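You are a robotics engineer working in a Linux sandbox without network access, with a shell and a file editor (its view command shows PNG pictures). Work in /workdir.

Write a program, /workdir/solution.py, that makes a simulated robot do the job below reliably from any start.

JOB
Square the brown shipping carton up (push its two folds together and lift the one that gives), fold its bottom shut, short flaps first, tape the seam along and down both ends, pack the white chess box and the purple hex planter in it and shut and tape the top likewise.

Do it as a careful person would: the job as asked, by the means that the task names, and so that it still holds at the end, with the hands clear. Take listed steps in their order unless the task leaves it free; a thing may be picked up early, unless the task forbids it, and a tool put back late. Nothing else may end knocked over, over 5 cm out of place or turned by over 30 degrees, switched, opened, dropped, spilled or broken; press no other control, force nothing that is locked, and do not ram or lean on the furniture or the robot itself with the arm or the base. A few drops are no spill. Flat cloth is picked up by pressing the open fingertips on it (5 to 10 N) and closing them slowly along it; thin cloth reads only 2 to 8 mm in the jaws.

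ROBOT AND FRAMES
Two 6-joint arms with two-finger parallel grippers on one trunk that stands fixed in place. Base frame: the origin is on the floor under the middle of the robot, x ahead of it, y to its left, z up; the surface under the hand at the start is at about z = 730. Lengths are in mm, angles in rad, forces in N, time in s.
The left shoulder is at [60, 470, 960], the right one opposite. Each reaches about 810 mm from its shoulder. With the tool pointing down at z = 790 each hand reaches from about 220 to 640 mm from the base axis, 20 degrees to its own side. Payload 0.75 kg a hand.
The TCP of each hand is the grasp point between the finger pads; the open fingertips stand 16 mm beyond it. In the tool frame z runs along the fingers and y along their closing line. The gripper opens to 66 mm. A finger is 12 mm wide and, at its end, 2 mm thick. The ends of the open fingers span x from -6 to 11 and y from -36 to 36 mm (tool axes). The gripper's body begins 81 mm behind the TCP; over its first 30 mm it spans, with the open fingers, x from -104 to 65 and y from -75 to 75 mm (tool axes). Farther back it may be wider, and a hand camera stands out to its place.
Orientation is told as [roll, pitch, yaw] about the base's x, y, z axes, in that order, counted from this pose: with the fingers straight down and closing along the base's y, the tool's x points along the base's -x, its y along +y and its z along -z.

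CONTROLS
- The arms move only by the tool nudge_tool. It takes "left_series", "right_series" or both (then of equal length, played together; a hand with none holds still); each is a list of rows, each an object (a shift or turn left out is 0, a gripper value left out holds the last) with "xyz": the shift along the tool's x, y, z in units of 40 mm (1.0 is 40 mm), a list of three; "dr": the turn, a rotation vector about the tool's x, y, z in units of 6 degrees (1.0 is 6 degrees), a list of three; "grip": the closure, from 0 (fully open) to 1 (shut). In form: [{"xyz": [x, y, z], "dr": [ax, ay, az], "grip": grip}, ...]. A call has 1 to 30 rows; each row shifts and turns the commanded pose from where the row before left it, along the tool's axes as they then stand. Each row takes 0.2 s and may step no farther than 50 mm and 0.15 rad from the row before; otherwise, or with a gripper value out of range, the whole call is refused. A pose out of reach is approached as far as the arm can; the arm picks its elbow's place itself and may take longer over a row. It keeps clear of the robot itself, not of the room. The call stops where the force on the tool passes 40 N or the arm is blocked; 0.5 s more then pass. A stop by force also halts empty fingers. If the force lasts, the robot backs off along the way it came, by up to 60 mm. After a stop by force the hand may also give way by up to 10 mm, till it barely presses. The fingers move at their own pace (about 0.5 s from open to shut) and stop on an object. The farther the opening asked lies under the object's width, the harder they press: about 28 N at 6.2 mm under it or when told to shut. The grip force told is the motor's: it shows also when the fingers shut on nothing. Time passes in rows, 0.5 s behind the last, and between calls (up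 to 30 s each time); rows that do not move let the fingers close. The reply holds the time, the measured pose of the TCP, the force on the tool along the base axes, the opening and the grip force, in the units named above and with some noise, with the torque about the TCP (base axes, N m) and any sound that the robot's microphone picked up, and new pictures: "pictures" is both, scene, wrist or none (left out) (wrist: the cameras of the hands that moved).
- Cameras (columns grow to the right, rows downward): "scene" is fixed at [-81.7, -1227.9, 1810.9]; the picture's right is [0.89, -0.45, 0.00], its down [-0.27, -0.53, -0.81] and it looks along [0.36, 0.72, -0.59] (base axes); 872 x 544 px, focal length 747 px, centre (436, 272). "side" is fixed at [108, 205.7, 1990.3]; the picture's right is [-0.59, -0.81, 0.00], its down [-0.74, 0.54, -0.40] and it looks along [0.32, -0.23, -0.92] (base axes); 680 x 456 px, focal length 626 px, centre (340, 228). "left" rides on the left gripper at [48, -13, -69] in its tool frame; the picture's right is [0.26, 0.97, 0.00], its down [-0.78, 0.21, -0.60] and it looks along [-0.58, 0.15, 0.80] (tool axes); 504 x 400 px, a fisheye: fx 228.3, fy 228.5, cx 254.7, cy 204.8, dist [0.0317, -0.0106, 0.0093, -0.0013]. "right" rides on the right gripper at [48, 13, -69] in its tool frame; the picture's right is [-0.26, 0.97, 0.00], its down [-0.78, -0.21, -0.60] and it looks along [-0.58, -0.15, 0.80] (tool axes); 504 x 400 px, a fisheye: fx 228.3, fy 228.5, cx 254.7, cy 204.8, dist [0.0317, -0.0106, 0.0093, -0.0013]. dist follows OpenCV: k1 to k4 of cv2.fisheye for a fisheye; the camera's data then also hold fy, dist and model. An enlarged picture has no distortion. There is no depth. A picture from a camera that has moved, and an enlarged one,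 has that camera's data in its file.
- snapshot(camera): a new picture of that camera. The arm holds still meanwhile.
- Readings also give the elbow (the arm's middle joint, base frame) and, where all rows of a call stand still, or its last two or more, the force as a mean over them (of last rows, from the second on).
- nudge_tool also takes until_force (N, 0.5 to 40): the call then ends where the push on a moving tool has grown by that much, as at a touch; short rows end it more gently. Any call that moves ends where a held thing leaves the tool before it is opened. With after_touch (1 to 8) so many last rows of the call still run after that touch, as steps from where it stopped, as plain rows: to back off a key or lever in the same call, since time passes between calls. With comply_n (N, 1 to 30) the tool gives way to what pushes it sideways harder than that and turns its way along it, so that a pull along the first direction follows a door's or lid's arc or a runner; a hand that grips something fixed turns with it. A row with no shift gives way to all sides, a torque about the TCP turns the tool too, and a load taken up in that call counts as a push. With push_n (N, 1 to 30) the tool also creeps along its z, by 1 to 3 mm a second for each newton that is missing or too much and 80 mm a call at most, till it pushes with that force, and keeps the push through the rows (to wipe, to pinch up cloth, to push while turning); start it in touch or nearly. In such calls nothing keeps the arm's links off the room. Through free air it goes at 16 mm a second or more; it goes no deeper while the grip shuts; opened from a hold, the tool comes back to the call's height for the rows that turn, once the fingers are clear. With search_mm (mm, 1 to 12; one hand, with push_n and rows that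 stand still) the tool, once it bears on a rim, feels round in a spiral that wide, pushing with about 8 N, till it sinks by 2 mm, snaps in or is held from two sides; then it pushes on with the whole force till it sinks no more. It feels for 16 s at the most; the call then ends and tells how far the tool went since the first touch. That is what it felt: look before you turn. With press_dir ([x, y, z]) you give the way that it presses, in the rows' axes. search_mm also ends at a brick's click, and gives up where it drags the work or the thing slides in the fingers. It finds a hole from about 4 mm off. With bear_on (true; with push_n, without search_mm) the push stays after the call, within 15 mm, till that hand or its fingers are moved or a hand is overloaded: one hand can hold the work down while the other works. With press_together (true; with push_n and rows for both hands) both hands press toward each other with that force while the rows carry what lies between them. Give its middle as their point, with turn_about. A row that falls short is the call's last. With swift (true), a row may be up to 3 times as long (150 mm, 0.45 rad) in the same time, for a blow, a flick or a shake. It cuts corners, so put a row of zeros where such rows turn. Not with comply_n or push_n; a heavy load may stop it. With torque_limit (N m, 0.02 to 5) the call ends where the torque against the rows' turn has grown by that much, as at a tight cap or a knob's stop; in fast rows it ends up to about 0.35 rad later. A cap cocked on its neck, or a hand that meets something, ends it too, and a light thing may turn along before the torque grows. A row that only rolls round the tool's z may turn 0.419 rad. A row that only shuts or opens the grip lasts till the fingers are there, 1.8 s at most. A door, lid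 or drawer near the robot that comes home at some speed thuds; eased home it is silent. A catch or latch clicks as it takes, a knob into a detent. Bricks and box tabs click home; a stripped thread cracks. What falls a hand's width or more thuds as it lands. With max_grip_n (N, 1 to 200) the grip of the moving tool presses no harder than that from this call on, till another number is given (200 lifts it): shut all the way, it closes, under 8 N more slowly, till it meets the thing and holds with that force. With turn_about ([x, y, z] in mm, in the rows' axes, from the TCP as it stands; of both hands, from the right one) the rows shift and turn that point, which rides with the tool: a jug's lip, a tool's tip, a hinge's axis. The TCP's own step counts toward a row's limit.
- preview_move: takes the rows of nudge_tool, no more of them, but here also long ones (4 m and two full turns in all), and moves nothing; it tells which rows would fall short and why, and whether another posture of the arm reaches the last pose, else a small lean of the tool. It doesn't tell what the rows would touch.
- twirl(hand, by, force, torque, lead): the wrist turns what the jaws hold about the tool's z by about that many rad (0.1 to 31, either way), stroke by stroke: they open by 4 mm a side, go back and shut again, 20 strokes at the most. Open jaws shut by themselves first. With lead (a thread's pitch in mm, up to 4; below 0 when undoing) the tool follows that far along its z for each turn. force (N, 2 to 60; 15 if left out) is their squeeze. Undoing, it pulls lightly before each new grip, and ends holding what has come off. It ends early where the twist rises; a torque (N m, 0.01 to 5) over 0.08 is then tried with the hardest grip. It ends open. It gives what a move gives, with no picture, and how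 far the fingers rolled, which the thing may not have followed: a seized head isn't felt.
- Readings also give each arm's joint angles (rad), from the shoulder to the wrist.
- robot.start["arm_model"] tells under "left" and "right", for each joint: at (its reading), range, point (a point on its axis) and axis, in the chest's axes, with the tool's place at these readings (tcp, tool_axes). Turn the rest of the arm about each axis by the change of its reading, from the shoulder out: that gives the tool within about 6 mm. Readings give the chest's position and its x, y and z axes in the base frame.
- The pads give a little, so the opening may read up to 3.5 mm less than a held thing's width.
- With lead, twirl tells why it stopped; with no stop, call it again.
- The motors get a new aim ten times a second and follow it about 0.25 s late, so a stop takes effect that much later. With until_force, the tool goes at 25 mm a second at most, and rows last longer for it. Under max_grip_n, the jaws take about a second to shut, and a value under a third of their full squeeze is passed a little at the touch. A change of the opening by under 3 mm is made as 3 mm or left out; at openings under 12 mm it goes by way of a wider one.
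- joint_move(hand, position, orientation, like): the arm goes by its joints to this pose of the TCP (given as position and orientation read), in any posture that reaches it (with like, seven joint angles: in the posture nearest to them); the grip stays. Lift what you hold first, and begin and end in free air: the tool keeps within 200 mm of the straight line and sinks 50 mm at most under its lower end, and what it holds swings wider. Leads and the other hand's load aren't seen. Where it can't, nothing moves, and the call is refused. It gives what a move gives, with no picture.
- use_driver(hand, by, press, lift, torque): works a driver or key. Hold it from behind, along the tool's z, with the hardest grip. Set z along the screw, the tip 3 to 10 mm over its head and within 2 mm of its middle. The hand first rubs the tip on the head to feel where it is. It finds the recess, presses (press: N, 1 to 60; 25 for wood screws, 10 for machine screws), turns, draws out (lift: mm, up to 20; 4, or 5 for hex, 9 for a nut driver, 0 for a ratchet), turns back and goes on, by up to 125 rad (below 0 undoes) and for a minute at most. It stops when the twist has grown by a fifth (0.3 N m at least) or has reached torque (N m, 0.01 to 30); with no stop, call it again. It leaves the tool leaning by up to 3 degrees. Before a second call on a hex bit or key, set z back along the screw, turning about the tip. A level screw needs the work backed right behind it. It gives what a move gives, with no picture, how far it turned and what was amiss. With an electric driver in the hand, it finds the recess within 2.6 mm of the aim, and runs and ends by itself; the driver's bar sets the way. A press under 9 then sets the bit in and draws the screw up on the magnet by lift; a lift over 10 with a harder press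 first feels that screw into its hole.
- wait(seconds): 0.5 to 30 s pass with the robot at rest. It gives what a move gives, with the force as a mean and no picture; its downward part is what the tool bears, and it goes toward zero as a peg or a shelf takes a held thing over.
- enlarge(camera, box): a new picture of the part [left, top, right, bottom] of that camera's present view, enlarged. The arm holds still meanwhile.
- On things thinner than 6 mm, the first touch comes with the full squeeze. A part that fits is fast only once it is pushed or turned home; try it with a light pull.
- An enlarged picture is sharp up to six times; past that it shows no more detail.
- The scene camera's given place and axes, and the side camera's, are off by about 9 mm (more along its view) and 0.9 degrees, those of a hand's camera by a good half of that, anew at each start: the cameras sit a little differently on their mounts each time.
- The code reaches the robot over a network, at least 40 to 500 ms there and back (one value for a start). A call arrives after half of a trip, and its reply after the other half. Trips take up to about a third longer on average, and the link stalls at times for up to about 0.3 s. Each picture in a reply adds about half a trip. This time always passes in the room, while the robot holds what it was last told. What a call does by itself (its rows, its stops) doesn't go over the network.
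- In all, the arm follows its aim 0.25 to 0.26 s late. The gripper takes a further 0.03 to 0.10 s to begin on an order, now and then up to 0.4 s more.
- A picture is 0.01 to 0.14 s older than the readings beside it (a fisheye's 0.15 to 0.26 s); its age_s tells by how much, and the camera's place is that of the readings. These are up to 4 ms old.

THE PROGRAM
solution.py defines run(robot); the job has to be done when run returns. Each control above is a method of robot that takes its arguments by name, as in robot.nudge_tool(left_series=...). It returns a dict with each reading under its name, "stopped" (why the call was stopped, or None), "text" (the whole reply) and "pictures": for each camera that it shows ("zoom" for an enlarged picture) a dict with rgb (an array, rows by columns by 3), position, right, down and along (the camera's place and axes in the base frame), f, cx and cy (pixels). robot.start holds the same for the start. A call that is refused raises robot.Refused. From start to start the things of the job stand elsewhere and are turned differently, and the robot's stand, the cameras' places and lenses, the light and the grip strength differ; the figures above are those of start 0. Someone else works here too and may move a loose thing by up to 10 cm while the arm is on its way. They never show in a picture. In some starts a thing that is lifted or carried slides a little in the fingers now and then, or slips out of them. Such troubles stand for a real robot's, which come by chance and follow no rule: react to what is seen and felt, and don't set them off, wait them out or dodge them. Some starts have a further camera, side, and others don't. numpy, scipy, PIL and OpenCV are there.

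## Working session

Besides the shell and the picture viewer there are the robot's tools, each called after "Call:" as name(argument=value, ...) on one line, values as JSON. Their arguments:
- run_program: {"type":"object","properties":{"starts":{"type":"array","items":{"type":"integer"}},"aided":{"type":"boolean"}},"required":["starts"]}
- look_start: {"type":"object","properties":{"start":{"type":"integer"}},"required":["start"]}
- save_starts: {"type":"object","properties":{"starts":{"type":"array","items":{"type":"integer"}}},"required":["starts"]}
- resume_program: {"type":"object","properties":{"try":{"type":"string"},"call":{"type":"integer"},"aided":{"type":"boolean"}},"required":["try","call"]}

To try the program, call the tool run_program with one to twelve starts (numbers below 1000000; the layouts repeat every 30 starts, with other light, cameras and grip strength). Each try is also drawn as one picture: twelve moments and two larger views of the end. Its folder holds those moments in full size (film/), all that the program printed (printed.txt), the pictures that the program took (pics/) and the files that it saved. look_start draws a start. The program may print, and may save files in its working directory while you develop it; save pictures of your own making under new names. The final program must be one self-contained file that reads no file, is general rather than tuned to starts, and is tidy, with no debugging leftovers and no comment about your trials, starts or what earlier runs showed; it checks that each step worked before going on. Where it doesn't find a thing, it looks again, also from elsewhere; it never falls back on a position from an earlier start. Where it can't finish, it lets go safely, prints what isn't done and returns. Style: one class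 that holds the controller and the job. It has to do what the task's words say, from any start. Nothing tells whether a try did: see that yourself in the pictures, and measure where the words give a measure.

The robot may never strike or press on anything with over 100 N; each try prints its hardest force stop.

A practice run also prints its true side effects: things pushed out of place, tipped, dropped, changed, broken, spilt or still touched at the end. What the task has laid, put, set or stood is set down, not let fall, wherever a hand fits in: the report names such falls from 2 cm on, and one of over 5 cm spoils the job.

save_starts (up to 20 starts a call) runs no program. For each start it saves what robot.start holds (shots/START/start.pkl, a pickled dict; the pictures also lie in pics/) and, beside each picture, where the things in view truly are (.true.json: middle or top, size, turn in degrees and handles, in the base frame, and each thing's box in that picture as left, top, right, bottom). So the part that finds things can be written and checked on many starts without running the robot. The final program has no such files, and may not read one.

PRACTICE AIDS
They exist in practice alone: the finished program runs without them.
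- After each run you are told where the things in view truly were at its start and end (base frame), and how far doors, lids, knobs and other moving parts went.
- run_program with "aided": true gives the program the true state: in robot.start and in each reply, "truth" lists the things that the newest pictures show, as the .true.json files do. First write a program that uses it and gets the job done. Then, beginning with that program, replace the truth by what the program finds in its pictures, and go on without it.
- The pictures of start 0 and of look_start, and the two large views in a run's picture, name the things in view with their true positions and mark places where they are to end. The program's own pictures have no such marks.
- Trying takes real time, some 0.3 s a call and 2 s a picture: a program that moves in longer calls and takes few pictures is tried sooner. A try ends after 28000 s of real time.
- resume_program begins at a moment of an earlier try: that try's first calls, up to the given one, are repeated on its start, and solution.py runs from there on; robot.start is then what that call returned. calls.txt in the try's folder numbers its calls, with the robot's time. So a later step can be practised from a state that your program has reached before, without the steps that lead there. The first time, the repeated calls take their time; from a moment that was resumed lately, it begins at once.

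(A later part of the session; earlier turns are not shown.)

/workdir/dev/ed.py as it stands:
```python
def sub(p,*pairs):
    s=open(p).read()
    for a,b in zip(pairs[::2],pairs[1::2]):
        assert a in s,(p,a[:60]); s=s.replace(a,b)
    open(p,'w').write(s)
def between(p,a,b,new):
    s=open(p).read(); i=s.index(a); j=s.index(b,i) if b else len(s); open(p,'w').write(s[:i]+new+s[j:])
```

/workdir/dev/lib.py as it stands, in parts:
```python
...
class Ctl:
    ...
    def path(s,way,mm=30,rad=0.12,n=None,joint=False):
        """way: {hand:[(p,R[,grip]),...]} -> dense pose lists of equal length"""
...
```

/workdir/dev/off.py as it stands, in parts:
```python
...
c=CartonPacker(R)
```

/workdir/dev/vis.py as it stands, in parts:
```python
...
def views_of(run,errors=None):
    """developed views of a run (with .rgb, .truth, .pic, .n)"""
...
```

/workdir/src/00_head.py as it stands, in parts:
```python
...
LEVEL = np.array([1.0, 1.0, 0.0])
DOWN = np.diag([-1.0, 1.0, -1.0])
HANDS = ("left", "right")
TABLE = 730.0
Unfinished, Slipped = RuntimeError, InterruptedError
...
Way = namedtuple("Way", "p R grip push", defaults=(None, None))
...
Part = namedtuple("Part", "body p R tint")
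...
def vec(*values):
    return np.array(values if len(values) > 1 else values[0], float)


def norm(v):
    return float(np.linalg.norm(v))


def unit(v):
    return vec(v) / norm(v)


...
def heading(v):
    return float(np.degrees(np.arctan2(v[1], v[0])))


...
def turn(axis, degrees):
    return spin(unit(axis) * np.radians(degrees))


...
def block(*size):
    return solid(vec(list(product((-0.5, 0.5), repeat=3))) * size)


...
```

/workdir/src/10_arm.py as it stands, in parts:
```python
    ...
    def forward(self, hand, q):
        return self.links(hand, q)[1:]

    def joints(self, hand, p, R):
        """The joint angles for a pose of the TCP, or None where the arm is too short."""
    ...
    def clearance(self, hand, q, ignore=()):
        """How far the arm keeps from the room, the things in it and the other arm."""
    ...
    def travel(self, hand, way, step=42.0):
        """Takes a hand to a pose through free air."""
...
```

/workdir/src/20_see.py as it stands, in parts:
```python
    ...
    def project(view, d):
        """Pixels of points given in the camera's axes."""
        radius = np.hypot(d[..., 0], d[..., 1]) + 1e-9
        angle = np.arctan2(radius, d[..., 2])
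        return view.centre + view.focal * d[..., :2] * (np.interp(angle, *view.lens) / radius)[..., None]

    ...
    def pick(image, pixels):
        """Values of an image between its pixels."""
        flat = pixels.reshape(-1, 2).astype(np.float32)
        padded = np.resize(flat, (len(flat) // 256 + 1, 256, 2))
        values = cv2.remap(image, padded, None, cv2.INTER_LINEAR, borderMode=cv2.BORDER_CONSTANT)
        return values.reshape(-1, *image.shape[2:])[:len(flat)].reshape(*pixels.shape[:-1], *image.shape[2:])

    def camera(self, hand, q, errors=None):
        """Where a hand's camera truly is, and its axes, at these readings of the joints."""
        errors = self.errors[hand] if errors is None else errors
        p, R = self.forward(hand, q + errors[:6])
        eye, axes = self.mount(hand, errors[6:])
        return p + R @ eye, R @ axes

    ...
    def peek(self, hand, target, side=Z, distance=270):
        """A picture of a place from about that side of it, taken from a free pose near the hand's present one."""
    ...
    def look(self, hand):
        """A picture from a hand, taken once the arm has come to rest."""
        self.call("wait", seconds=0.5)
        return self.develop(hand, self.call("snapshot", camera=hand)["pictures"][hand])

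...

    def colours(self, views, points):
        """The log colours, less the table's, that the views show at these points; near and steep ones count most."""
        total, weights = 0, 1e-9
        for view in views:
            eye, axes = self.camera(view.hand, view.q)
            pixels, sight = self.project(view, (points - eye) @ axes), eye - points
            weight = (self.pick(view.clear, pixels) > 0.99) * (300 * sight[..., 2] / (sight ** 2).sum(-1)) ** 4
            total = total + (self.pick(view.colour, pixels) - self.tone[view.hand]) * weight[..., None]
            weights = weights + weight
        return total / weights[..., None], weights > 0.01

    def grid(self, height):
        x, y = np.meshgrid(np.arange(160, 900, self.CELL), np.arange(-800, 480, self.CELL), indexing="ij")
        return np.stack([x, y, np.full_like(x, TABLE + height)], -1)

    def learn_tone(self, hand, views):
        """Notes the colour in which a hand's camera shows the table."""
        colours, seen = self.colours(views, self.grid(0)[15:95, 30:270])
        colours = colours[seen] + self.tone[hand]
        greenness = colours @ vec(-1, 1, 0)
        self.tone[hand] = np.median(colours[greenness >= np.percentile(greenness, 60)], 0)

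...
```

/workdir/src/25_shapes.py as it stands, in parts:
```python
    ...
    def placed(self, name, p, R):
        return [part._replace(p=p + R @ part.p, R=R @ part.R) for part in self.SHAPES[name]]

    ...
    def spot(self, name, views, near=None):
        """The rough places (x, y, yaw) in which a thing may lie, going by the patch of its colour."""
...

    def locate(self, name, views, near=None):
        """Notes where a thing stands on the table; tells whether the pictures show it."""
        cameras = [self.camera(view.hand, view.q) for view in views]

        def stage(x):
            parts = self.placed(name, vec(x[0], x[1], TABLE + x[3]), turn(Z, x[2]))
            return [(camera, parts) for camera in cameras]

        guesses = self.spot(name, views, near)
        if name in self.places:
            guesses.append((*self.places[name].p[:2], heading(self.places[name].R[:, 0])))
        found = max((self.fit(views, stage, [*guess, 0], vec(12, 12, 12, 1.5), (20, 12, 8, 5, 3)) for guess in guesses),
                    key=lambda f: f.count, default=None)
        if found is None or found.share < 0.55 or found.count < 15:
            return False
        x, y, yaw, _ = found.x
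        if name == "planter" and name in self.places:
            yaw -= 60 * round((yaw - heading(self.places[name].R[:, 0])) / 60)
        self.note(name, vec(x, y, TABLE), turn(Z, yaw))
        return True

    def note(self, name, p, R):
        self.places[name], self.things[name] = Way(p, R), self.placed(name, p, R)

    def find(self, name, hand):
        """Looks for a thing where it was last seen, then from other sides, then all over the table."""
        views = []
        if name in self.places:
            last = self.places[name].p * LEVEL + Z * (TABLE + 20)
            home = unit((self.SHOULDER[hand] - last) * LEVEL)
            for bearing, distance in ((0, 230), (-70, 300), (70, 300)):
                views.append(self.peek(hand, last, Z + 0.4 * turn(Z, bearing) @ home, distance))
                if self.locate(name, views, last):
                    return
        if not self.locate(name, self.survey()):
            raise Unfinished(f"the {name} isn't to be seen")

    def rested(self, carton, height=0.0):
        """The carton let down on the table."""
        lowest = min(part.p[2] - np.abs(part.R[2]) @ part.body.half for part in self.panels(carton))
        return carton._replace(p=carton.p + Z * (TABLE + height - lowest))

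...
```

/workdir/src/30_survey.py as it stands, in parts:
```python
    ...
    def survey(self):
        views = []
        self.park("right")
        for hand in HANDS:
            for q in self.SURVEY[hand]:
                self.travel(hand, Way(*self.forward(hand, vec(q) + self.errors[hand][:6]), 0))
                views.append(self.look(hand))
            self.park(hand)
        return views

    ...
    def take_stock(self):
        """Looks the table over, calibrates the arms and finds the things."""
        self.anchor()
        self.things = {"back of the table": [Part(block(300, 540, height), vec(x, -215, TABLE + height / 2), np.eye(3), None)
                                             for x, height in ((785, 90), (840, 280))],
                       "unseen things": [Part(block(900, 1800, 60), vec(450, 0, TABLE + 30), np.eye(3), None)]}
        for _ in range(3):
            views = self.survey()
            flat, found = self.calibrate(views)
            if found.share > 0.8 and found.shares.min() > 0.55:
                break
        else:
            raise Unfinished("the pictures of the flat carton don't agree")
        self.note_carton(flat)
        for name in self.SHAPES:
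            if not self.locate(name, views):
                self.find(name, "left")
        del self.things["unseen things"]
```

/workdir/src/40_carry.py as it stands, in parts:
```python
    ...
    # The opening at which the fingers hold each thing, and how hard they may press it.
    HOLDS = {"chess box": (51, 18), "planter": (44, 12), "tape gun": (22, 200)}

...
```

View /workdir/view/a.png

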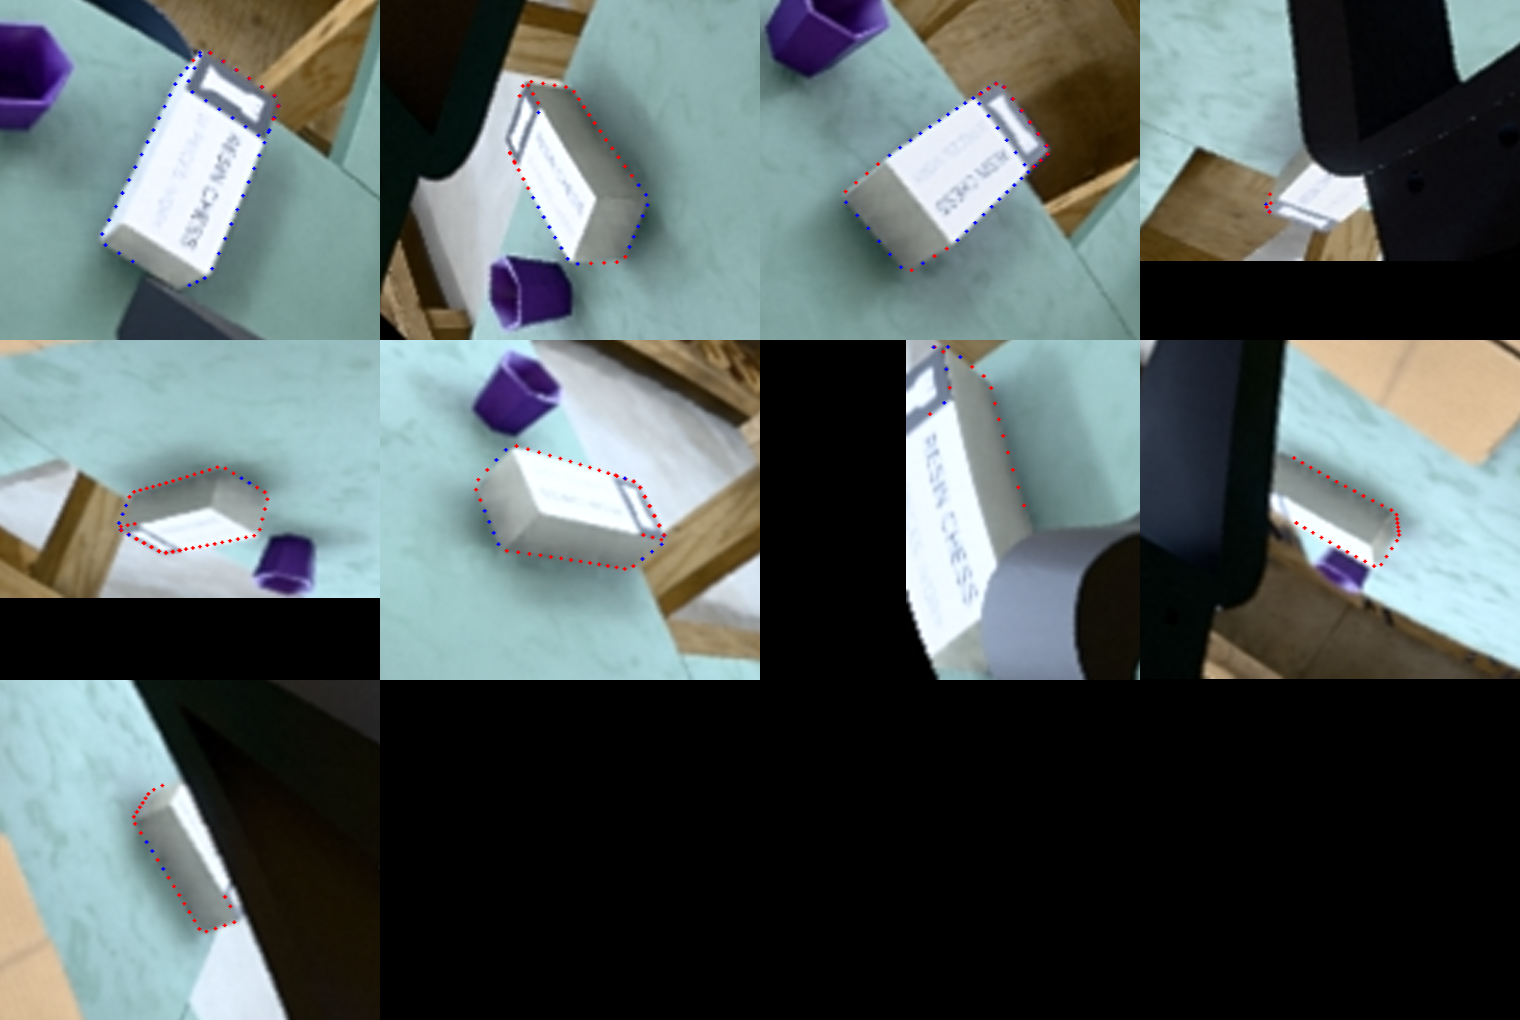

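```bash
cd /workdir && cat > /tmp/e.py <<'E'
exec(open('dev/ed.py').read())
between('src/20_see.py','    def colours(','    def grid(','''    def sighting(self, view, points):
        """Where a view shows these points, and how well: near and steep is best."""
        eye, axes = self.camera(view.hand, view.q)
        pixels, sight = self.project(view, (points - eye) @ axes), eye - points
        return pixels, (self.pick(view.clear, pixels) > 0.99) * (300 * sight[..., 2] / (sight ** 2).sum(-1)) ** 4

    def colours(self, views, points):
        """The log colours, less the table's, that the views show at these points."""
        total, weights = 0, 1e-9
        for view in views:
            pixels, weight = self.sighting(view, points)
            total = total + (self.pick(view.colour, pixels) - self.tone[view.hand]) * weight[..., None]
            weights = weights + weight
        return total / weights[..., None], weights > 0.01

''')
between('src/25_shapes.py','    def locate(','        x, y, yaw, _ = found.x','''    def locate(self, name, views, near=None):
        """Notes where a thing stands on the table; tells whether the pictures show it."""

        def tried(x, y, yaw):
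            corners = np.vstack([part.p + part.body.corners @ part.R.T
                                 for part in self.placed(name, vec(x, y, TABLE), turn(Z, yaw))])
            best = sorted(views, key=lambda view: -self.sighting(view, corners)[1].sum())[:3]
            cameras = [self.camera(view.hand, view.q) for view in best]

            def stage(x):
                parts = self.placed(name, vec(x[0], x[1], TABLE + x[3]), turn(Z, x[2]))
                return [(camera, parts) for camera in cameras]

            return self.fit(best, stage, [x, y, yaw, 0], vec(12, 12, 12, 1.5), (20, 12, 8, 5, 3))

        guesses = self.spot(name, views, near)
        if name in self.places:
            guesses.append((*self.places[name].p[:2], heading(self.places[name].R[:, 0])))
        found = max((tried(*guess) for guess in guesses), key=lambda found: found.score, default=None)
        self.last = found
        if found is None or found.share < 0.6 or found.count < 15:
            return False
''')
between('src/25_shapes.py','    def find(','    def rested(','''    def seek(self, name, hand, place):
        """Looks for a thing near a place, from up to three sides."""
        views, home = [], unit((self.SHOULDER[hand] - place) * LEVEL)
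        for bearing, distance in ((0, 230), (-70, 300), (70, 300)):
            views.append(self.peek(hand, place + Z * 20, Z + 0.4 * turn(Z, bearing) @ home, distance))
            if self.locate(name, views, place):
                return True
        return False

    def find(self, name, hand):
        """Looks for a thing where it was last seen, then all over the table, then closely at what has its colour."""
        if name in self.places and self.seek(name, hand, self.places[name].p * LEVEL + Z * TABLE):
            return
        views = self.survey()
        if not self.locate(name, views) and not any(
                self.seek(name, hand, vec(x, y, TABLE)) for x, y, _ in self.spot(name, views)[::2]):
            raise Unfinished(f"the {name} isn't to be seen")

''')
sub('src/30_survey.py','''                self.travel(hand, Way(*self.forward(hand, vec(q) + self.errors[hand][:6]), 0))
                views.append(self.look(hand))
''','''                if self.clearance(hand, q + self.errors[hand][:6]) > 0:
                    self.travel(hand, Way(*self.forward(hand, q + self.errors[hand][:6]), 0))
                    views.append(self.look(hand))
''','self.find(name, "left")','self.find(name, HANDS[name == "tape gun"])')
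sub('src/40_carry.py','"planter": (44, 12)','"planter": (47, 12)')
E
python /tmp/e.py; tools/build; cat > /tmp/bench.py <<'E'
exec(open('/workdir/dev/vis.py').read())
import glob,json,os,time
from multiprocessing import Pool
FULL={'chess box':'white chess box','planter':'purple hex planter','tape gun':'blue tape gun'}
F0=c.fit
def one(run):
    V=views_of(run)
    if len(V)<15: return run+' few'
    err=V[14].shot['errors']; V=views_of(run,err)
    for h in HANDS: c.tone[h]=np.zeros(3); c.learn_tone(h,[v for v in V[:14] if v.hand==h])
    T={}
    for v in V[:14]: T.update(v.truth)
    out=run; c.places={}
    for name in FULL:
        R=[]
        def fit(*a,**k): f=F0(*a,**k); R.append(f); return f
        c.fit=fit; t0=time.time(); ok=c.locate(name,V[:14]); t=T[FULL[name]]; R.sort(key=lambda f:-f.score); f=R[0]
        p=vec(t['centre'])+(turn(Z,t['yaw'])@vec(35.5,8.5,0) if name=='tape gun' else 0)
        bad=[g for g in R if norm(g.x[:2]-p[:2])>30]
        out+=f' | {name[:5]} {ok} {f.share:.2f}/{f.count} {(f.x[:2]-p[:2]).round().astype(int)} bad {max([g.share for g in bad if g.count>=15],default=0):.2f} {time.time()-t0:.0f}s'
    return out
runs=[os.path.basename(r) for r in sorted(glob.glob('/workdir/runs/067*')+glob.glob('/workdir/runs/086*')+glob.glob('/workdir/runs/073*'))]
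with Pool(2) as p:
    for o in p.map(one,runs): print(o)
c.things = {"back of the table": [Part(block(300, 540, height), vec(x, -215, TABLE + height / 2), np.eye(3), None) for x, height in ((785, 90), (840, 280))], "unseen things": [Part(block(900, 1800, 60), vec(450, 0, TABLE + 30), np.eye(3), None)]}
for h in HANDS:
    o=HANDS[h=='left']; c.reading[o+'_joint angles']=np.insert(c.joints(o,c.SHOULDER[o]+vec(270,0,90),DOWN),2,0)
    print(h,[round(c.clearance(h,vec(q))) for q in c.SURVEY[h]])
E
python /tmp/bench.py
```

```text
1714 solution.py
067_start14 | chess True 0.98/126 [-8 -1] bad 0.36 0s | plant True 0.82/84 [-10  -1] bad 0.00 0s | tape  True 0.73/276 [-8  2] bad 0.20 0s
067_start19 | chess True 0.91/77 [-7 -1] bad 0.35 0s | plant True 0.84/77 [-8 -1] bad 0.00 0s | tape  True 0.78/360 [-3 -2] bad 0.21 0s
067_start4 | chess True 0.87/144 [-4  0] bad 0.31 0s | plant True 0.99/68 [-5  0] bad 0.00 0s | tape  True 0.78/320 [0 3] bad 0.21 0s
067_start7 | chess True 0.90/76 [3 1] bad 0.42 0s | plant True 0.65/51 [7 6] bad 0.00 0s | tape  True 0.86/420 [5 1] bad 0.23 0s
067_start8 | chess True 0.93/90 [-5  3] bad 0.32 0s | plant True 0.91/53 [-6  3] bad 0.00 0s | tape  True 0.84/360 [-1  5] bad 0.20 0s
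073_start15 | chess True 0.98/118 [-10   0] bad 0.43 0s | plant True 0.96/86 [-9  0] bad 0.00 0s | tape  True 0.81/404 [-5  4] bad 0.18 0s
073_start2 | chess True 0.97/120 [-4  9] bad 0.38 0s | plant True 1.00/68 [-6  9] bad 0.00 0s | tape  True 0.76/369 [ 5 12] bad 0.23 0s
086_start0 | chess True 0.96/123 [ 1 -5] bad 0.34 0s | plant True 0.94/90 [ 1 -5] bad 0.00 0s | tape  True 0.75/363 [-7 -4] bad 0.20 0s
086_start11 | chess True 0.97/115 [-6  3] bad 0.30 0s | plant True 0.97/88 [-8  4] bad 0.00 0s | tape  True 0.80/251 [2 6] bad 0.25 0s
086_start19 | chess True 0.87/74 [-7  0] bad 0.30 0s | plant True 0.90/81 [-8  0] bad 0.00 0s | tape  True 0.73/342 [-4  0] bad 0.21 0s
086_start29 | chess True 0.94/159 [-3  1] bad 0.44 0s | plant True 0.89/59 [-3  2] bad 0.00 0s | tape  True 0.81/380 [-2  1] bad 0.23 0s
086_start3 | chess True 0.71/101 [3 0] bad 0.49 0s | plant True 0.82/93 [4 0] bad 0.00 0s | tape  True 0.79/362 [2 2] bad 0.24 0s
086_start7 | chess True 0.94/78 [3 1] bad 0.42 0s | plant True 0.71/53 [3 3] bad 0.00 0s | tape  True 0.84/409 [3 3] bad 0.23 0s
left [182, 82, 76, 81, 53, 86, 73]
right [54, 52, 55, 62, 60, 167, 104]
```

```bash
cd /workdir && tools/s 086 0 step3 75
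```

```text
[131 213.9] ==== step3 (real 253)
[135 224.9] folded 0 w87 B[172 -0 -1 -0] T[0 -0 -1 3] c(362,-122,859) |l p(437,211,874) lag(2,-1,-1) w0 |r p(282,-53,897) lag(-5,1,-4) w6
  carton 0.79/412 at(351,-121,853) az-40 w87 (88,0,0,0) err(-1,0,1) 0.4 true w87 B[96 -0 -1 -0]
   flap 0 [(5, 55), (24, 77), (44, 114), (70, 149), (93, 165)]
  carton 0.76/396 at(351,-121,853) az-40 w87 (93,0,0,0) err(-1,0,1) 0.4 true w87 B[96 -0 -1 -0] (5 fits)
[150 248.9] folded 1 w87 B[92 172 -1 -0] c(349,-109,851) |l p(437,211,875) lag(2,-1,-2) w0 |r p(429,-181,900) lag(2,-1,-7) w5
  carton 0.81/353 at(348,-116,853) az-41 w88 (93,88,0,0) err(0,0,2) 0.1 true w87 B[92 94 -1 -0]
   flap 1 [(4, 65), (25, 81), (40, 118), (67, 91), (89, 142)]
  carton 0.81/355 at(348,-116,853) az-41 w88 (93,89,0,0) err(0,0,2) 0.1 true w87 B[92 94 -1 -0] (5 fits)
[165 273.7] folded 2 w87 B[92 90 73 -0] T[-0 0 -4 5] c(363,-90,851) |l p(438,211,876) lag(2,-1,-2) w0 |r p(315,-142,940) lag(-10,5,-8) w65
  carton 0.85/292 at(362,-86,852) az-39 w88 (93,89,43,0) err(-1,-2,0) 0.1 true w87 B[92 90 35 -0]
   flap 2 [(8, 30), (35, 177), (36, 175), (66, 137), (80, 152)]
  carton 0.84/297 at(363,-86,852) az-39 w88 (93,89,80,0) err(-1,-2,1) 0.1 true w87 B[92 90 35 -0] (5 fits)
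[179 297.3] folded 3 w87 B[92 90 35 88] T[-0 0 4 -2] c(354,-95,851) |l p(438,211,876) lag(2,-1,-2) w0 |r p(391,-49,932) lag(1,2,-2) w65
  carton 0.86/391 at(353,-102,853) az-39 w88 (93,89,35,43) err(1,0,1) 0.1 true w87 B[92 90 35 43]
   flap 3 [(-4, 69), (26, 75), (43, 236), (64, 129), (89, 200)]
  carton 0.87/340 at(353,-102,853) az-39 w88 (93,89,35,89) err(1,1,2) 0.0 true w87 B[92 90 35 43] (5 fits)
[186 308.0] ==== folded (real 324)
  carton 0.80/333 at(351,-104,852) az-39 w87 (93,89,35,43) err(-1,-1,0) 0.0 true w87 B[92 90 35 43]
    STOP t=327.7 stopped in row 8 (left hand): the force on the tool passed its limit at 40 N (the readings are from after the
  carton 0.81/223 at(353,-103,852) az-39 w89 (93,89,88,88) err(1,0,1) -0.1 true w87 B[92 90 71 81]
   flap 2 [(5, 5), (34, 88), (45, 104), (70, 158), (77, 158)]
  carton 0.86/266 at(353,-103,852) az-39 w89 (93,89,77,88) err(1,0,1) -0.1 true w87 B[92 90 71 81] (5 fits)
   flap 3 [(6, 0), (32, -10), (44, 46), (77, 160), (80, 190)]
  carton 0.92/291 at(353,-103,852) az-39 w89 (93,89,70,80) err(1,0,1) -0.0 true w87 B[92 90 71 81] (5 fits)
  carton 0.79/271 at(350,-104,854) az-39 w86 (93,89,88,88) err(-2,0,3) -0.5 true w87 B[92 90 42 46]
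   flap 2 [(0, 14), (40, 158), (43, 178), (74, 124), (85, 158)]
  carton 0.82/275 at(350,-104,854) az-39 w86 (93,89,85,88) err(-2,0,2) -0.5 true w87 B[92 90 42 46] (5 fits)
   flap 3 [(4, 67), (32, 140), (45, 244), (67, 218), (71, 247)]
  carton 0.90/352 at(350,-104,853) az-39 w86 (93,89,43,71) err(-2,0,2) -0.4 true w87 B[92 90 42 46] (5 fits)
[215 361.3] ==== folded (real 362)
  carton 0.83/359 at(352,-105,853) az-39 w88 (93,89,43,71) err(0,-1,1) -0.1 true w87 B[92 90 42 46]
  carton 0.83/246 at(351,-106,853) az-40 w89 (93,89,88,88) err(0,1,1) -0.1 true w88 B[92 90 71 82]
   flap 2 [(5, 6), (37, 108), (48, 123), (73, 191), (78, 184)]
  carton 0.88/284 at(351,-106,853) az-40 w89 (93,89,78,88) err(0,1,1) -0.2 true w88 B[92 90 71 82] (5 fits)
   flap 3 [(2, 36), (25, 23), (42, 73), (68, 130), (82, 219)]
  carton 0.95/303 at(351,-106,853) az-40 w89 (93,89,73,82) err(0,0,1) -0.1 true w88 B[92 90 71 82] (5 fits)
  locate tape  True at(671,-490) err(0,2) 0
  locate tape  True at(671,-491) err(0,0) 0
  gun 0.69/73 p(-74,-28,36) tilt42 err(0,2,-4) rot(-1,-1,0) lag(0,2,4)
[249 423.1] ==== gun (real 410)
  gun 0.87/91 p(-74,-29,36) tilt41 err(0,1,-1) rot(0,-1,1) lag(3,-3,2)
  gun 0.79/82 p(-76,-27,37) tilt41 err(2,4,-1) rot(0,0,-1) lag(7,-8,2)
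  carton 0.62/62 at(354,-109,852) az-40 w89 (93,89,73,82) err(3,-2,1) -0.6 true w88 B[92 90 67 80]
touch rol(-123,-2,-53) err(-1,2,-6) lag(6,0,13) tr(-15,-1,-5) F-0.6 g-58 c(0,-1) B[92 90 67 80] t41 R0
-156 rol(-123,0,-52) err(-1,0,-6) lag(6,0,11) tr(-16,-1,2) F2.0 g-58 c(0,-1) B[92 90 67 80] t41 R0
-156 rol(-123,-1,-50) err(-1,2,-4) lag(5,1,6) tr(-17,-1,5) F2.0 g-57 c(0,0) B[92 90 67 80] t42 R1
-147 rol(-122,-1,-33) err(-1,1,-6) lag(5,1,1) tr(-18,0,6) F2.0 g-57 c(0,0) B[92 90 67 80] t42 R2
-138 rol(-123,-3,-22) err(-1,2,-4) lag(5,0,-2) tr(-17,0,5) F1.3 g-57 c(0,0) B[92 90 67 80] t42 R2
-129 rol(-123,-3,-11) err(0,2,-5) lag(5,0,-2) tr(-16,-1,3) F1.1 g-57 c(0,0) B[92 90 67 80] t42 R2
-120 rol(-120,-1,0) err(-1,2,-4) lag(3,-1,-6) tr(-14,-1,0) F0.9 g-57 c(0,0) B[92 90 67 80] t42 R2
-111 rol(-118,0,4) err(0,1,-4) lag(0,-2,-1) tr(-10,-2,-1) F0.2 g-56 c(0,0) B[92 90 66 80] t42 R2
  gun 0.84/79 p(-76,-26,36) tilt42 err(2,5,-2) rot(0,-1,-1) lag(6,-7,0)
  carton 0.62/64 at(353,-107,852) az-40 w89 (93,89,73,82) err(3,-1,0) -0.6 true w88 B[92 90 66 80]
touch rol(-123,4,-47) err(-1,2,-5) lag(6,1,6) tr(-14,-2,0) F-0.7 g-56 c(0,0) B[92 90 66 80] t42 R1
-147 rol(-123,7,-33) err(-1,1,-6) lag(5,-1,2) tr(-14,-2,2) F1.9 g-56 c(0,0) B[92 90 66 80] t42 R1
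-138 rol(-123,5,-25) err(0,2,-5) lag(5,0,1) tr(-14,-3,2) F1.8 g-56 c(0,0) B[92 90 66 80] t42 R1
-129 rol(-122,4,-15) err(-1,2,-6) lag(5,0,1) tr(-14,-3,3) F1.8 g-56 c(1,0) B[92 90 66 80] t42 R2
-120 rol(-123,4,-5) err(-1,2,-5) lag(5,0,0) tr(-13,-3,3) F1.7 g-56 c(1,0) B[92 90 66 80] t42 R2
-111 rol(-117,6,6) err(-1,1,-4) lag(-2,-1,-2) tr(-11,-3,1) F1.0 g-56 c(2,1) B[92 90 66 79] t42 R2
  gun 0.86/82 p(-76,-26,36) tilt42 err(2,5,-2) rot(0,-1,-1) lag(5,-6,2)
  carton 0.60/58 at(352,-106,853) az-40 w89 (93,89,73,82) err(2,-2,1) -0.6 true w89 B[92 90 66 79]
    heard: snap t=492.5
touch rol(-122,-12,-46) err(-1,2,-5) lag(4,0,5) tr(-12,0,2) F-0.6 g-56 c(1,1) B[92 90 66 79] t42 R0
-156 rol(-122,-11,-45) err(0,1,-4) lag(3,-1,3) tr(-12,0,4) F2.3 g-55 c(1,1) B[92 90 66 79] t42 R1
-147 rol(-122,-9,-28) err(-1,1,-6) lag(3,-2,-3) tr(-12,-2,2) F2.0 g-56 c(2,1) B[92 90 66 79] t42 R2
-138 rol(-122,-8,-23) err(-2,-1,-5) lag(4,-2,0) tr(-12,-3,2) F2.1 g-56 c(2,1) B[92 90 66 79] t42 R2
-129 rol(-123,-12,-16) err(0,2,-3) lag(3,-1,0) tr(-12,-3,2) F1.9 g-55 c(2,1) B[92 90 66 79] t43 R3
  gun 0.81/88 p(-76,-27,36) tilt43 err(1,4,-1) rot(0,-1,0) lag(-7,14,8)
  carton 0.58/54 at(351,-105,852) az-40 w89 (93,89,73,82) err(3,-2,1) -1.1 true w87 B[92 90 65 79]
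touch rol(-85,5,17) err(-9,-6,0) lag(-8,-3,-6) tr(2,3,1) g9 c(4,2) B[92 90 86 86] t43 R1
-85 rol(-75,1,16) err(-6,2,-2) lag(-3,-1,-5) tr(0,3,1) g9 c(4,2) B[92 90 86 87] t45 R2
-72 rol(-67,-5,15) err(-6,2,-2) lag(-3,2,-3) tr(-1,4,1) g9 c(4,2) B[92 90 87 87] t46 R2
-59 rol(-55,-3,16) err(-6,0,-2) lag(-2,1,-3) tr(-3,4,1) g9 c(4,1) B[92 90 87 87] t46 R3
-46 rol(-43,-4,16) err(-7,1,-2) lag(0,3,-3) tr(-3,6,1) g9 c(4,1) B[92 90 87 87] t47 R4
```

```bash
cd /workdir && tools/s 086 0 step3 200 | tail -n +76 | sed 's/ B\[.*\]//' | cut -c1-120 | head -70
```

```text
-33 rol(-33,-4,16) err(-6,0,-2) lag(2,2,-3) tr(-2,7,1) g9 c(4,1) t47 R4
-20 rol(-19,-4,16) err(-6,2,-1) lag(1,1,-4) tr(-1,8,1) g9 c(4,1) t47 R5
-7 rol(-6,-1,15) err(-6,1,-1) lag(0,-5,-4) tr(-1,5,1) g10 c(4,3) t46 R6
6 rol(22,-2,16) err(-7,2,-1) lag(-3,-1,-4) tr(-2,4,1) g9 c(-6,0) t46 R7
19 rol(33,-2,16) err(-7,1,-1) lag(-1,0,-4) tr(-3,4,1) g9 c(-6,0) t46 R8
32 rol(44,-1,16) err(-6,0,-1) lag(0,0,-5) tr(-3,4,1) g9 c(-6,0) t45 R9
45 rol(59,-3,16) err(-6,3,-1) lag(-2,0,-5) tr(-4,4,1) g9 c(-6,0) t45 R10
58 rol(71,-3,16) err(-7,2,-1) lag(0,0,-4) tr(-4,4,1) g9 c(-6,0) t45 R10
71 rol(84,-2,16) err(-7,1,0) lag(0,1,-5) tr(-4,5,1) g9 c(-6,0) t45 R11
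77 rol(90,0,15) err(-4,0,0) lag(-3,1,-5) tr(-6,6,1) g9 c(-5,0) t45 R11
83 rol(94,-4,12) err(-6,4,0) lag(-4,0,-6) tr(-8,6,1) g8 c(0,0) t44 R11
89 rol(95,-3,9) err(-6,2,-1) lag(-4,1,-5) tr(-11,6,1) g8 c(3,1) t44 R11
95 rol(98,-2,5) err(-6,2,1) lag(-4,0,-5) tr(-13,6,1) g8 c(8,1) t44 R11
101 rol(100,-1,3) err(-7,2,0) lag(-4,0,-5) tr(-15,6,1) g7 c(12,1) t44 R11
107 rol(101,-1,-1) err(-7,1,0) lag(-2,1,-4) tr(-17,7,1) g7 c(16,1) t44 R11
  gun 0.59/47 p(-76,-28,36) tilt44 err(1,5,-4) rot(-1,-1,0) lag(6,-1,-4)
touch rol(122,6,-17) err(-4,5,4) lag(5,-1,2) tr(-10,4,1) F-1.8 g62 c(-5,-5) t44 R0
121 rol(122,7,-11) err(-4,4,4) lag(26,-3,-4) tr(-18,1,-2) F-1.7 g64 c(-25,-5) t44 R0
121 rol(122,8,-11) err(-4,2,3) lag(32,0,-3) tr(-25,1,-4) F-1.9 g64 c(-33,-6) t44 R0
121 rol(122,7,-13) err(-3,3,4) lag(39,0,-2) tr(-32,-1,-5) F-1.9 g64 c(-40,-6) t44 R0
130 rol(122,8,-27) err(-3,2,4) lag(47,1,3) tr(-35,-4,-3) F-1.9 g64 c(-48,-7) t44 R0
139 rol(122,4,-35) err(-3,3,5) lag(51,4,2) tr(-35,-4,-2) F-1.8 g64 c(-52,-7) t44 R0
    heard: snap t=600.4
  gun 0.54/43 p(-76,-28,36) tilt44 err(2,6,-5) rot(-1,-1,0) lag(7,0,1)
touch rol(172,15,-17) err(-4,3,4) lag(2,2,2) tr(-6,1,0) F-1.6 g62 c(-52,-8) t44 R0
121 rol(150,18,-11) err(-4,2,4) lag(23,-1,-4) tr(-16,0,-3) F-1.4 g64 c(-52,-8) t44 R0
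121 rol(144,17,-13) err(-3,3,3) lag(29,-1,-2) tr(-24,-2,-4) F-1.7 g64 c(-52,-8) t44 R0
121 rol(136,18,-14) err(-4,2,6) lag(37,1,-3) tr(-32,-2,-5) F-1.8 g64 c(-52,-8) t44 R0
130 rol(127,15,-29) err(-3,1,4) lag(46,4,4) tr(-35,-4,-3) F-1.7 g64 c(-52,-8) t44 R0
139 rol(123,11,-35) err(-2,3,3) lag(48,5,4) tr(-35,-4,0) F-1.9 g65 c(-52,-8) t44 R0
  gun 0.57/45 p(-76,-28,36) tilt44 err(1,4,-5) rot(-1,-1,1) lag(5,0,3)
touch rol(173,1,-13) err(-5,3,5) lag(3,1,-3) tr(-7,2,5) F-1.8 g62 c(-53,-8) t44 R0
121 rol(150,1,-7) err(-4,5,4) lag(25,-3,-8) tr(-15,0,0) F-1.5 g63 c(-53,-8) t44 R0
121 rol(143,1,-9) err(-2,4,3) lag(30,-1,-6) tr(-22,-2,-4) F-1.8 g64 c(-53,-8) t44 R0
121 rol(136,0,-13) err(-4,1,5) lag(38,2,-3) tr(-30,-2,-5) F-1.6 g64 c(-53,-8) t44 R0
130 rol(130,-1,-27) err(-4,4,5) lag(45,2,1) tr(-34,-3,-5) F-1.8 g64 c(-53,-8) t44 R0
139 rol(124,-4,-36) err(-3,3,4) lag(49,5,3) tr(-35,-4,-3) F-1.9 g64 c(-53,-8) t44 R0
  gun 0.56/44 p(-75,-28,36) tilt44 err(0,6,-3) rot(0,0,0) lag(7,-1,1)
touch rol(171,8,-14) err(-5,3,6) lag(4,1,-2) tr(-9,2,4) F-1.8 g62 c(-53,-8) t44 R0
121 rol(145,13,-5) err(-5,2,5) lag(30,-3,-10) tr(-18,-1,-2) F-1.5 g64 c(-53,-8) t44 R0
121 rol(138,8,-13) err(-3,3,5) lag(36,0,-3) tr(-26,-1,-4) F-1.9 g64 c(-53,-8) t44 R0
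121 rol(129,11,-13) err(-3,1,4) lag(44,0,-2) tr(-34,-3,-5) F-1.8 g64 c(-53,-8) t44 R0
130 rol(123,6,-30) err(-4,3,5) lag(54,3,4) tr(-35,-4,-3) F-1.8 g64 c(-55,-7) t44 R0
139 rol(123,4,-35) err(-4,2,5) lag(55,5,1) tr(-35,-4,-2) F-1.9 g64 c(-56,-8) t44 R0
  gun 0.58/45 p(-76,-28,36) tilt44 err(1,7,-5) rot(-1,-1,0) lag(8,-1,2)
touch rol(174,22,-14) err(-4,3,4) lag(4,2,-1) tr(-9,1,3) F-1.7 g62 c(-57,-8) t44 R0
121 rol(148,27,-7) err(-4,1,5) lag(30,-2,-9) tr(-19,-1,-3) F-1.6 g64 c(-57,-8) t44 R0
121 rol(141,25,-14) err(-4,2,4) lag(37,-1,-2) tr(-28,-3,-4) F-1.7 g64 c(-57,-8) t44 R0
121 rol(129,22,-11) err(-2,4,3) lag(46,1,-2) tr(-35,-4,-5) F-1.8 g65 c(-57,-8) t44 R0
130 rol(124,17,-30) err(-4,3,4) lag(55,6,6) tr(-35,-4,-2) F-1.7 g65 c(-57,-8) t44 R0
139 rol(123,20,-33) err(-4,2,5) lag(55,4,-2) tr(-35,-4,-3) F-2.0 g64 c(-57,-8) t44 R0
  gun 0.59/47 p(-76,-28,36) tilt44 err(2,7,-5) rot(-1,-1,0) lag(7,0,2)
touch rol(175,-8,-13) err(-4,4,5) lag(4,0,-2) tr(-9,2,3) F-1.9 g62 c(-57,-8) t44 R0
121 rol(149,-5,-4) err(-2,3,4) lag(28,-2,-11) tr(-19,0,-3) F-1.6 g63 c(-57,-8) t44 R0
121 rol(140,-7,-12) err(-3,2,3) lag(38,1,-3) tr(-27,0,-5) F-1.8 g64 c(-57,-8) t44 R0
121 rol(133,-6,-13) err(-2,3,4) lag(45,0,-3) tr(-34,-2,-6) F-1.8 g64 c(-57,-8) t44 R0
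130 rol(128,-9,-28) err(-5,2,5) lag(52,3,3) tr(-35,-4,-5) F-1.8 g64 c(-57,-8) t44 R0
139 rol(124,-11,-32) err(-3,3,3) lag(54,5,-1) tr(-35,-4,-5) F-1.8 g64 c(-57,-8) t44 R0
 recent call last):
  File "solution.py", line 1724, in run
    step()
    ~~~~^^
  File "solution.py", line 1514, in seal
    self.tape()
    ~~~~~~~~~^^
  File "solution.py", line 1501, in tape
    self.run_tape(done)
    ~~~~~~~~~~~~~^^^^^^
  File "solution.py", line 1486, in run_tape
    s = self.tape_wall(np.arange(121, 167, 9), 62)
```

```bash
cd /workdir && for s in 11 19 29; do echo == $s; tools/s 086 $s '==== gun' 400 | grep -E '^(touch|-?1[1-9][0-9]) rol' | grep ' F' | sed 's/ [BT]\[.*\]//' | cut -c1-120 | head -34; done
```

```text
== 11
touch rol(-123,-3,-49) err(0,2,-5) lag(5,0,6) tr(-9,-1,-4) F0.5 g-57 c(0,2) t40 R0
-156 rol(-122,-2,-48) err(0,1,-6) lag(5,0,5) tr(-9,-1,-1) F3.2 g-57 c(0,2) t40 R1
-147 rol(-122,-2,-33) err(0,0,-7) lag(4,1,-1) tr(-9,-1,-2) F3.0 g-57 c(0,2) t40 R2
-138 rol(-123,0,-25) err(1,-1,-5) lag(5,-1,0) tr(-9,-1,-2) F3.2 g-56 c(0,2) t40 R2
-129 rol(-122,0,-15) err(0,0,-5) lag(5,0,-1) tr(-9,-1,-2) F3.2 g-56 c(0,2) t40 R3
touch rol(124,1,-17) err(-4,-3,4) lag(2,2,1) tr(-2,-4,1) F-0.2 g62 c(-5,-1) t40 R0
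121 rol(123,1,-17) err(-6,-2,9) lag(6,1,-4) tr(-2,-3,-2) F-2.7 g61 c(-5,-1) t40 R1
130 rol(124,2,-23) err(-1,-2,2) lag(6,0,-6) tr(-2,-4,-5) F-2.8 g61 c(-5,-1) t40 R2
139 rol(124,1,-32) err(-2,1,1) lag(2,0,-2) tr(-1,-3,-6) F-3.0 g60 c(-5,-1) t41 R2
148 rol(123,-2,-39) err(-1,1,1) lag(2,-1,-3) tr(-3,-4,-8) F-2.1 g59 c(-5,-1) t40 R2
157 rol(122,-1,-51) err(0,-2,0) lag(3,0,1) tr(-1,-4,-8) F-3.2 g59 c(-5,-1) t39 R3
== 19
touch rol(-122,-3,-45) err(-3,0,-4) lag(6,2,1) tr(-1,-4,3) F1.5 g-56 c(1,0) t40 R0
-156 rol(-123,-1,-46) err(-3,0,-3) lag(6,2,-1) tr(-3,-3,3) F4.0 g-55 c(1,0) t40 R1
-147 rol(-122,-3,-42) err(-3,1,-4) lag(4,4,2) tr(-5,0,4) F3.9 g-55 c(1,0) t41 R1
-138 rol(-122,-1,-25) err(-3,-1,-5) lag(6,1,-1) tr(-6,0,3) F3.4 g-55 c(1,0) t41 R2
-129 rol(-123,0,-13) err(-3,1,-4) lag(7,-1,-4) tr(-6,0,1) F3.1 g-55 c(1,0) t41 R3
touch rol(122,5,-16) err(-3,-1,3) lag(-1,2,0) tr(0,-7,4) F-0.2 g62 c(0,-5) t41 R0
121 rol(123,4,-16) err(-4,-1,4) lag(3,2,-6) tr(1,-6,1) F-2.5 g61 c(-1,-5) t41 R1
130 rol(123,6,-20) err(-5,-1,3) lag(0,0,-6) tr(2,-6,-3) F-2.8 g60 c(-1,-5) t41 R1
139 rol(122,8,-30) err(-4,-1,3) lag(0,-1,-4) tr(3,-6,-5) F-2.7 g60 c(-1,-5) t41 R2
148 rol(122,7,-41) err(-3,0,2) lag(0,0,-1) tr(4,-7,-6) F-2.4 g61 c(-1,-5) t41 R3
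== 29
touch rol(-123,0,-47) err(0,0,-2) lag(5,-1,2) tr(-5,0,1) F0.9 g-57 c(0,0) t49 R0
-156 rol(-123,2,-47) err(0,-2,-2) lag(4,-1,0) tr(-6,-1,1) F3.5 g-56 c(0,0) t48 R1
-147 rol(-122,3,-33) err(0,-2,-2) lag(4,-1,-5) tr(-7,-2,-2) F3.3 g-56 c(0,0) t49 R2
-138 rol(-123,4,-27) err(0,-3,-2) lag(5,-1,-1) tr(-7,-2,-2) F3.2 g-55 c(0,0) t49 R2
-129 rol(-122,0,-16) err(-2,0,-4) lag(5,-1,0) tr(-7,-3,-3) F3.0 g-56 c(1,0) t49 R3
touch rol(130,8,-18) err(-4,0,4) lag(-5,-1,2) tr(6,0,2) F-0.3 g63 c(-2,-7) t49 R0
121 rol(123,10,-15) err(-4,0,4) lag(3,-3,-4) tr(2,-2,0) F-1.9 g63 c(-3,-7) t49 R1
130 rol(122,6,-23) err(-5,1,3) lag(5,0,-5) tr(-1,-2,-3) F-2.1 g62 c(-3,-7) t49 R2
139 rol(124,8,-34) err(-6,0,5) lag(4,-2,-2) tr(-1,-3,-4) F-2.9 g60 c(-3,-7) t48 R2
148 rol(123,7,-40) err(-5,1,4) lag(3,-1,-3) tr(-1,-4,-6) F-3.0 g60 c(-3,-7) t48 R2
157 rol(124,7,-50) err(-6,1,6) lag(3,0,-3) tr(-1,-4,-8) F-3.0 g60 c(-3,-7) t48 R3
touch rol(-122,7,-52) err(-2,-2,-3) lag(5,-2,8) tr(-7,1,-4) F0.4 g-57 c(2,-2) t40 R0
-156 rol(-122,7,-53) err(-1,-2,-2) lag(3,-2,7) tr(-7,-1,0) F2.8 g-56 c(2,-2) t40 R1
-147 rol(-123,6,-41) err(0,-3,-1) lag(2,-1,1) tr(-7,-1,0) F2.9 g-55 c(2,-2) t40 R2
-138 rol(-123,6,-26) err(0,-3,-1) lag(3,0,-1) tr(-7,-1,0) F3.1 g-55 c(2,-2) t40 R2
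-129 rol(-123,3,-20) err(0,0,-2) lag(3,0,1) tr(-7,-1,0) F2.9 g-54 c(2,-2) t40 R3
touch rol(124,-2,-20) err(-2,7,3) lag(-2,0,5) tr(3,-3,-3) F0.1 g63 c(-2,-6) t43 R0
121 rol(124,0,-20) err(1,8,3) lag(0,-1,2) tr(2,-3,-2) F-2.4 g62 c(-2,-6) t44 R0
121 rol(123,-2,-18) err(1,12,2) lag(0,-1,0) tr(1,-4,-2) F-2.4 g60 c(-2,-6) t45 R1
130 rol(122,-5,-24) err(2,8,2) lag(-1,0,-2) tr(2,-4,-3) F-2.8 g59 c(-2,-6) t44 R2
139 rol(123,-4,-31) err(1,8,2) lag(-4,1,-1) tr(4,-4,-4) F-3.5 g59 c(-2,-6) t44 R2
148 rol(122,-4,-38) err(3,8,1) lag(-4,1,-2) tr(6,-3,-5) F-3.1 g59 c(-2,-6) t44 R2
157 rol(121,-5,-48) err(4,8,0) lag(-4,1,0) tr(7,-3,-5) F-3.0 g59 c(-3,-6) t44 R3
```

```bash
cd /workdir && tools/s 086 0 step3 200 | sed -n '76,93p' | cut -c1-150; ls runs/086_start0/film; grep -n 'joint_move\|stopped' runs/086_start0/calls.txt | head; sed -n '355,372p' runs/086_start0/calls.txt | cut -c1-200
```

```text
-33 rol(-33,-4,16) err(-6,0,-2) lag(2,2,-3) tr(-2,7,1) g9 c(4,1) B[92 90 87 87] t47 R4
-20 rol(-19,-4,16) err(-6,2,-1) lag(1,1,-4) tr(-1,8,1) g9 c(4,1) B[92 90 87 87] t47 R5
-7 rol(-6,-1,15) err(-6,1,-1) lag(0,-5,-4) tr(-1,5,1) g10 c(4,3) B[92 90 87 87] t46 R6
6 rol(22,-2,16) err(-7,2,-1) lag(-3,-1,-4) tr(-2,4,1) g9 c(-6,0) B[92 90 88 87] t46 R7
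19 rol(33,-2,16) err(-7,1,-1) lag(-1,0,-4) tr(-3,4,1) g9 c(-6,0) B[92 90 88 87] t46 R8
32 rol(44,-1,16) err(-6,0,-1) lag(0,0,-5) tr(-3,4,1) g9 c(-6,0) B[92 90 88 87] t45 R9
45 rol(59,-3,16) err(-6,3,-1) lag(-2,0,-5) tr(-4,4,1) g9 c(-6,0) B[92 90 88 87] t45 R10
58 rol(71,-3,16) err(-7,2,-1) lag(0,0,-4) tr(-4,4,1) g9 c(-6,0) B[92 90 88 87] t45 R10
71 rol(84,-2,16) err(-7,1,0) lag(0,1,-5) tr(-4,5,1) g9 c(-6,0) B[92 90 88 87] t45 R11
77 rol(90,0,15) err(-4,0,0) lag(-3,1,-5) tr(-6,6,1) g9 c(-5,0) B[92 90 88 87] t45 R11
83 rol(94,-4,12) err(-6,4,0) lag(-4,0,-6) tr(-8,6,1) g8 c(0,0) B[92 90 88 87] t44 R11
89 rol(95,-3,9) err(-6,2,-1) lag(-4,1,-5) tr(-11,6,1) g8 c(3,1) B[92 90 87 87] t44 R11
95 rol(98,-2,5) err(-6,2,1) lag(-4,0,-5) tr(-13,6,1) g8 c(8,1) B[92 90 87 87] t44 R11
101 rol(100,-1,3) err(-7,2,0) lag(-4,0,-5) tr(-15,6,1) g7 c(12,1) B[92 90 87 87] t44 R11
107 rol(101,-1,-1) err(-7,1,0) lag(-2,1,-4) tr(-17,7,1) g7 c(16,1) B[92 90 87 87] t44 R11
  gun 0.59/47 p(-76,-28,36) tilt44 err(1,5,-4) rot(-1,-1,0) lag(6,-1,-4)
touch rol(122,6,-17) err(-4,5,4) lag(5,-1,2) tr(-10,4,1) F-1.8 g62 c(-5,-5) B[92 90 87 87] t44 R0
121 rol(122,7,-11) err(-4,4,4) lag(26,-3,-4) tr(-18,1,-2) F-1.7 g64 c(-25,-5) B[92 90 87 87] t44 R0
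00_0s.png
01_43s.png
02_85s.png
03_113s.png
04_155s.png
05_191s.png
06_249s.png
07_333s.png
08_463s.png
09_543s.png
10_635s.png
11_736s.png
1:1 0.8 s joint_move
2:2 1.6 s joint_move
355 518.7 s snapshot
356 519.9 s nudge_tool
357 521.0 s wait
358 521.0 s snapshot
359 522.5 s nudge_tool
360 523.5 s wait
361 523.6 s snapshot
362 524.8 s nudge_tool
363 525.9 s wait
364 526.0 s snapshot
365 527.2 s nudge_tool
366 528.2 s wait
367 528.3 s snapshot
368 529.5 s nudge_tool
369 530.6 s wait
370 530.6 s snapshot
371 531.9 s nudge_tool
372 532.9 s wait
```

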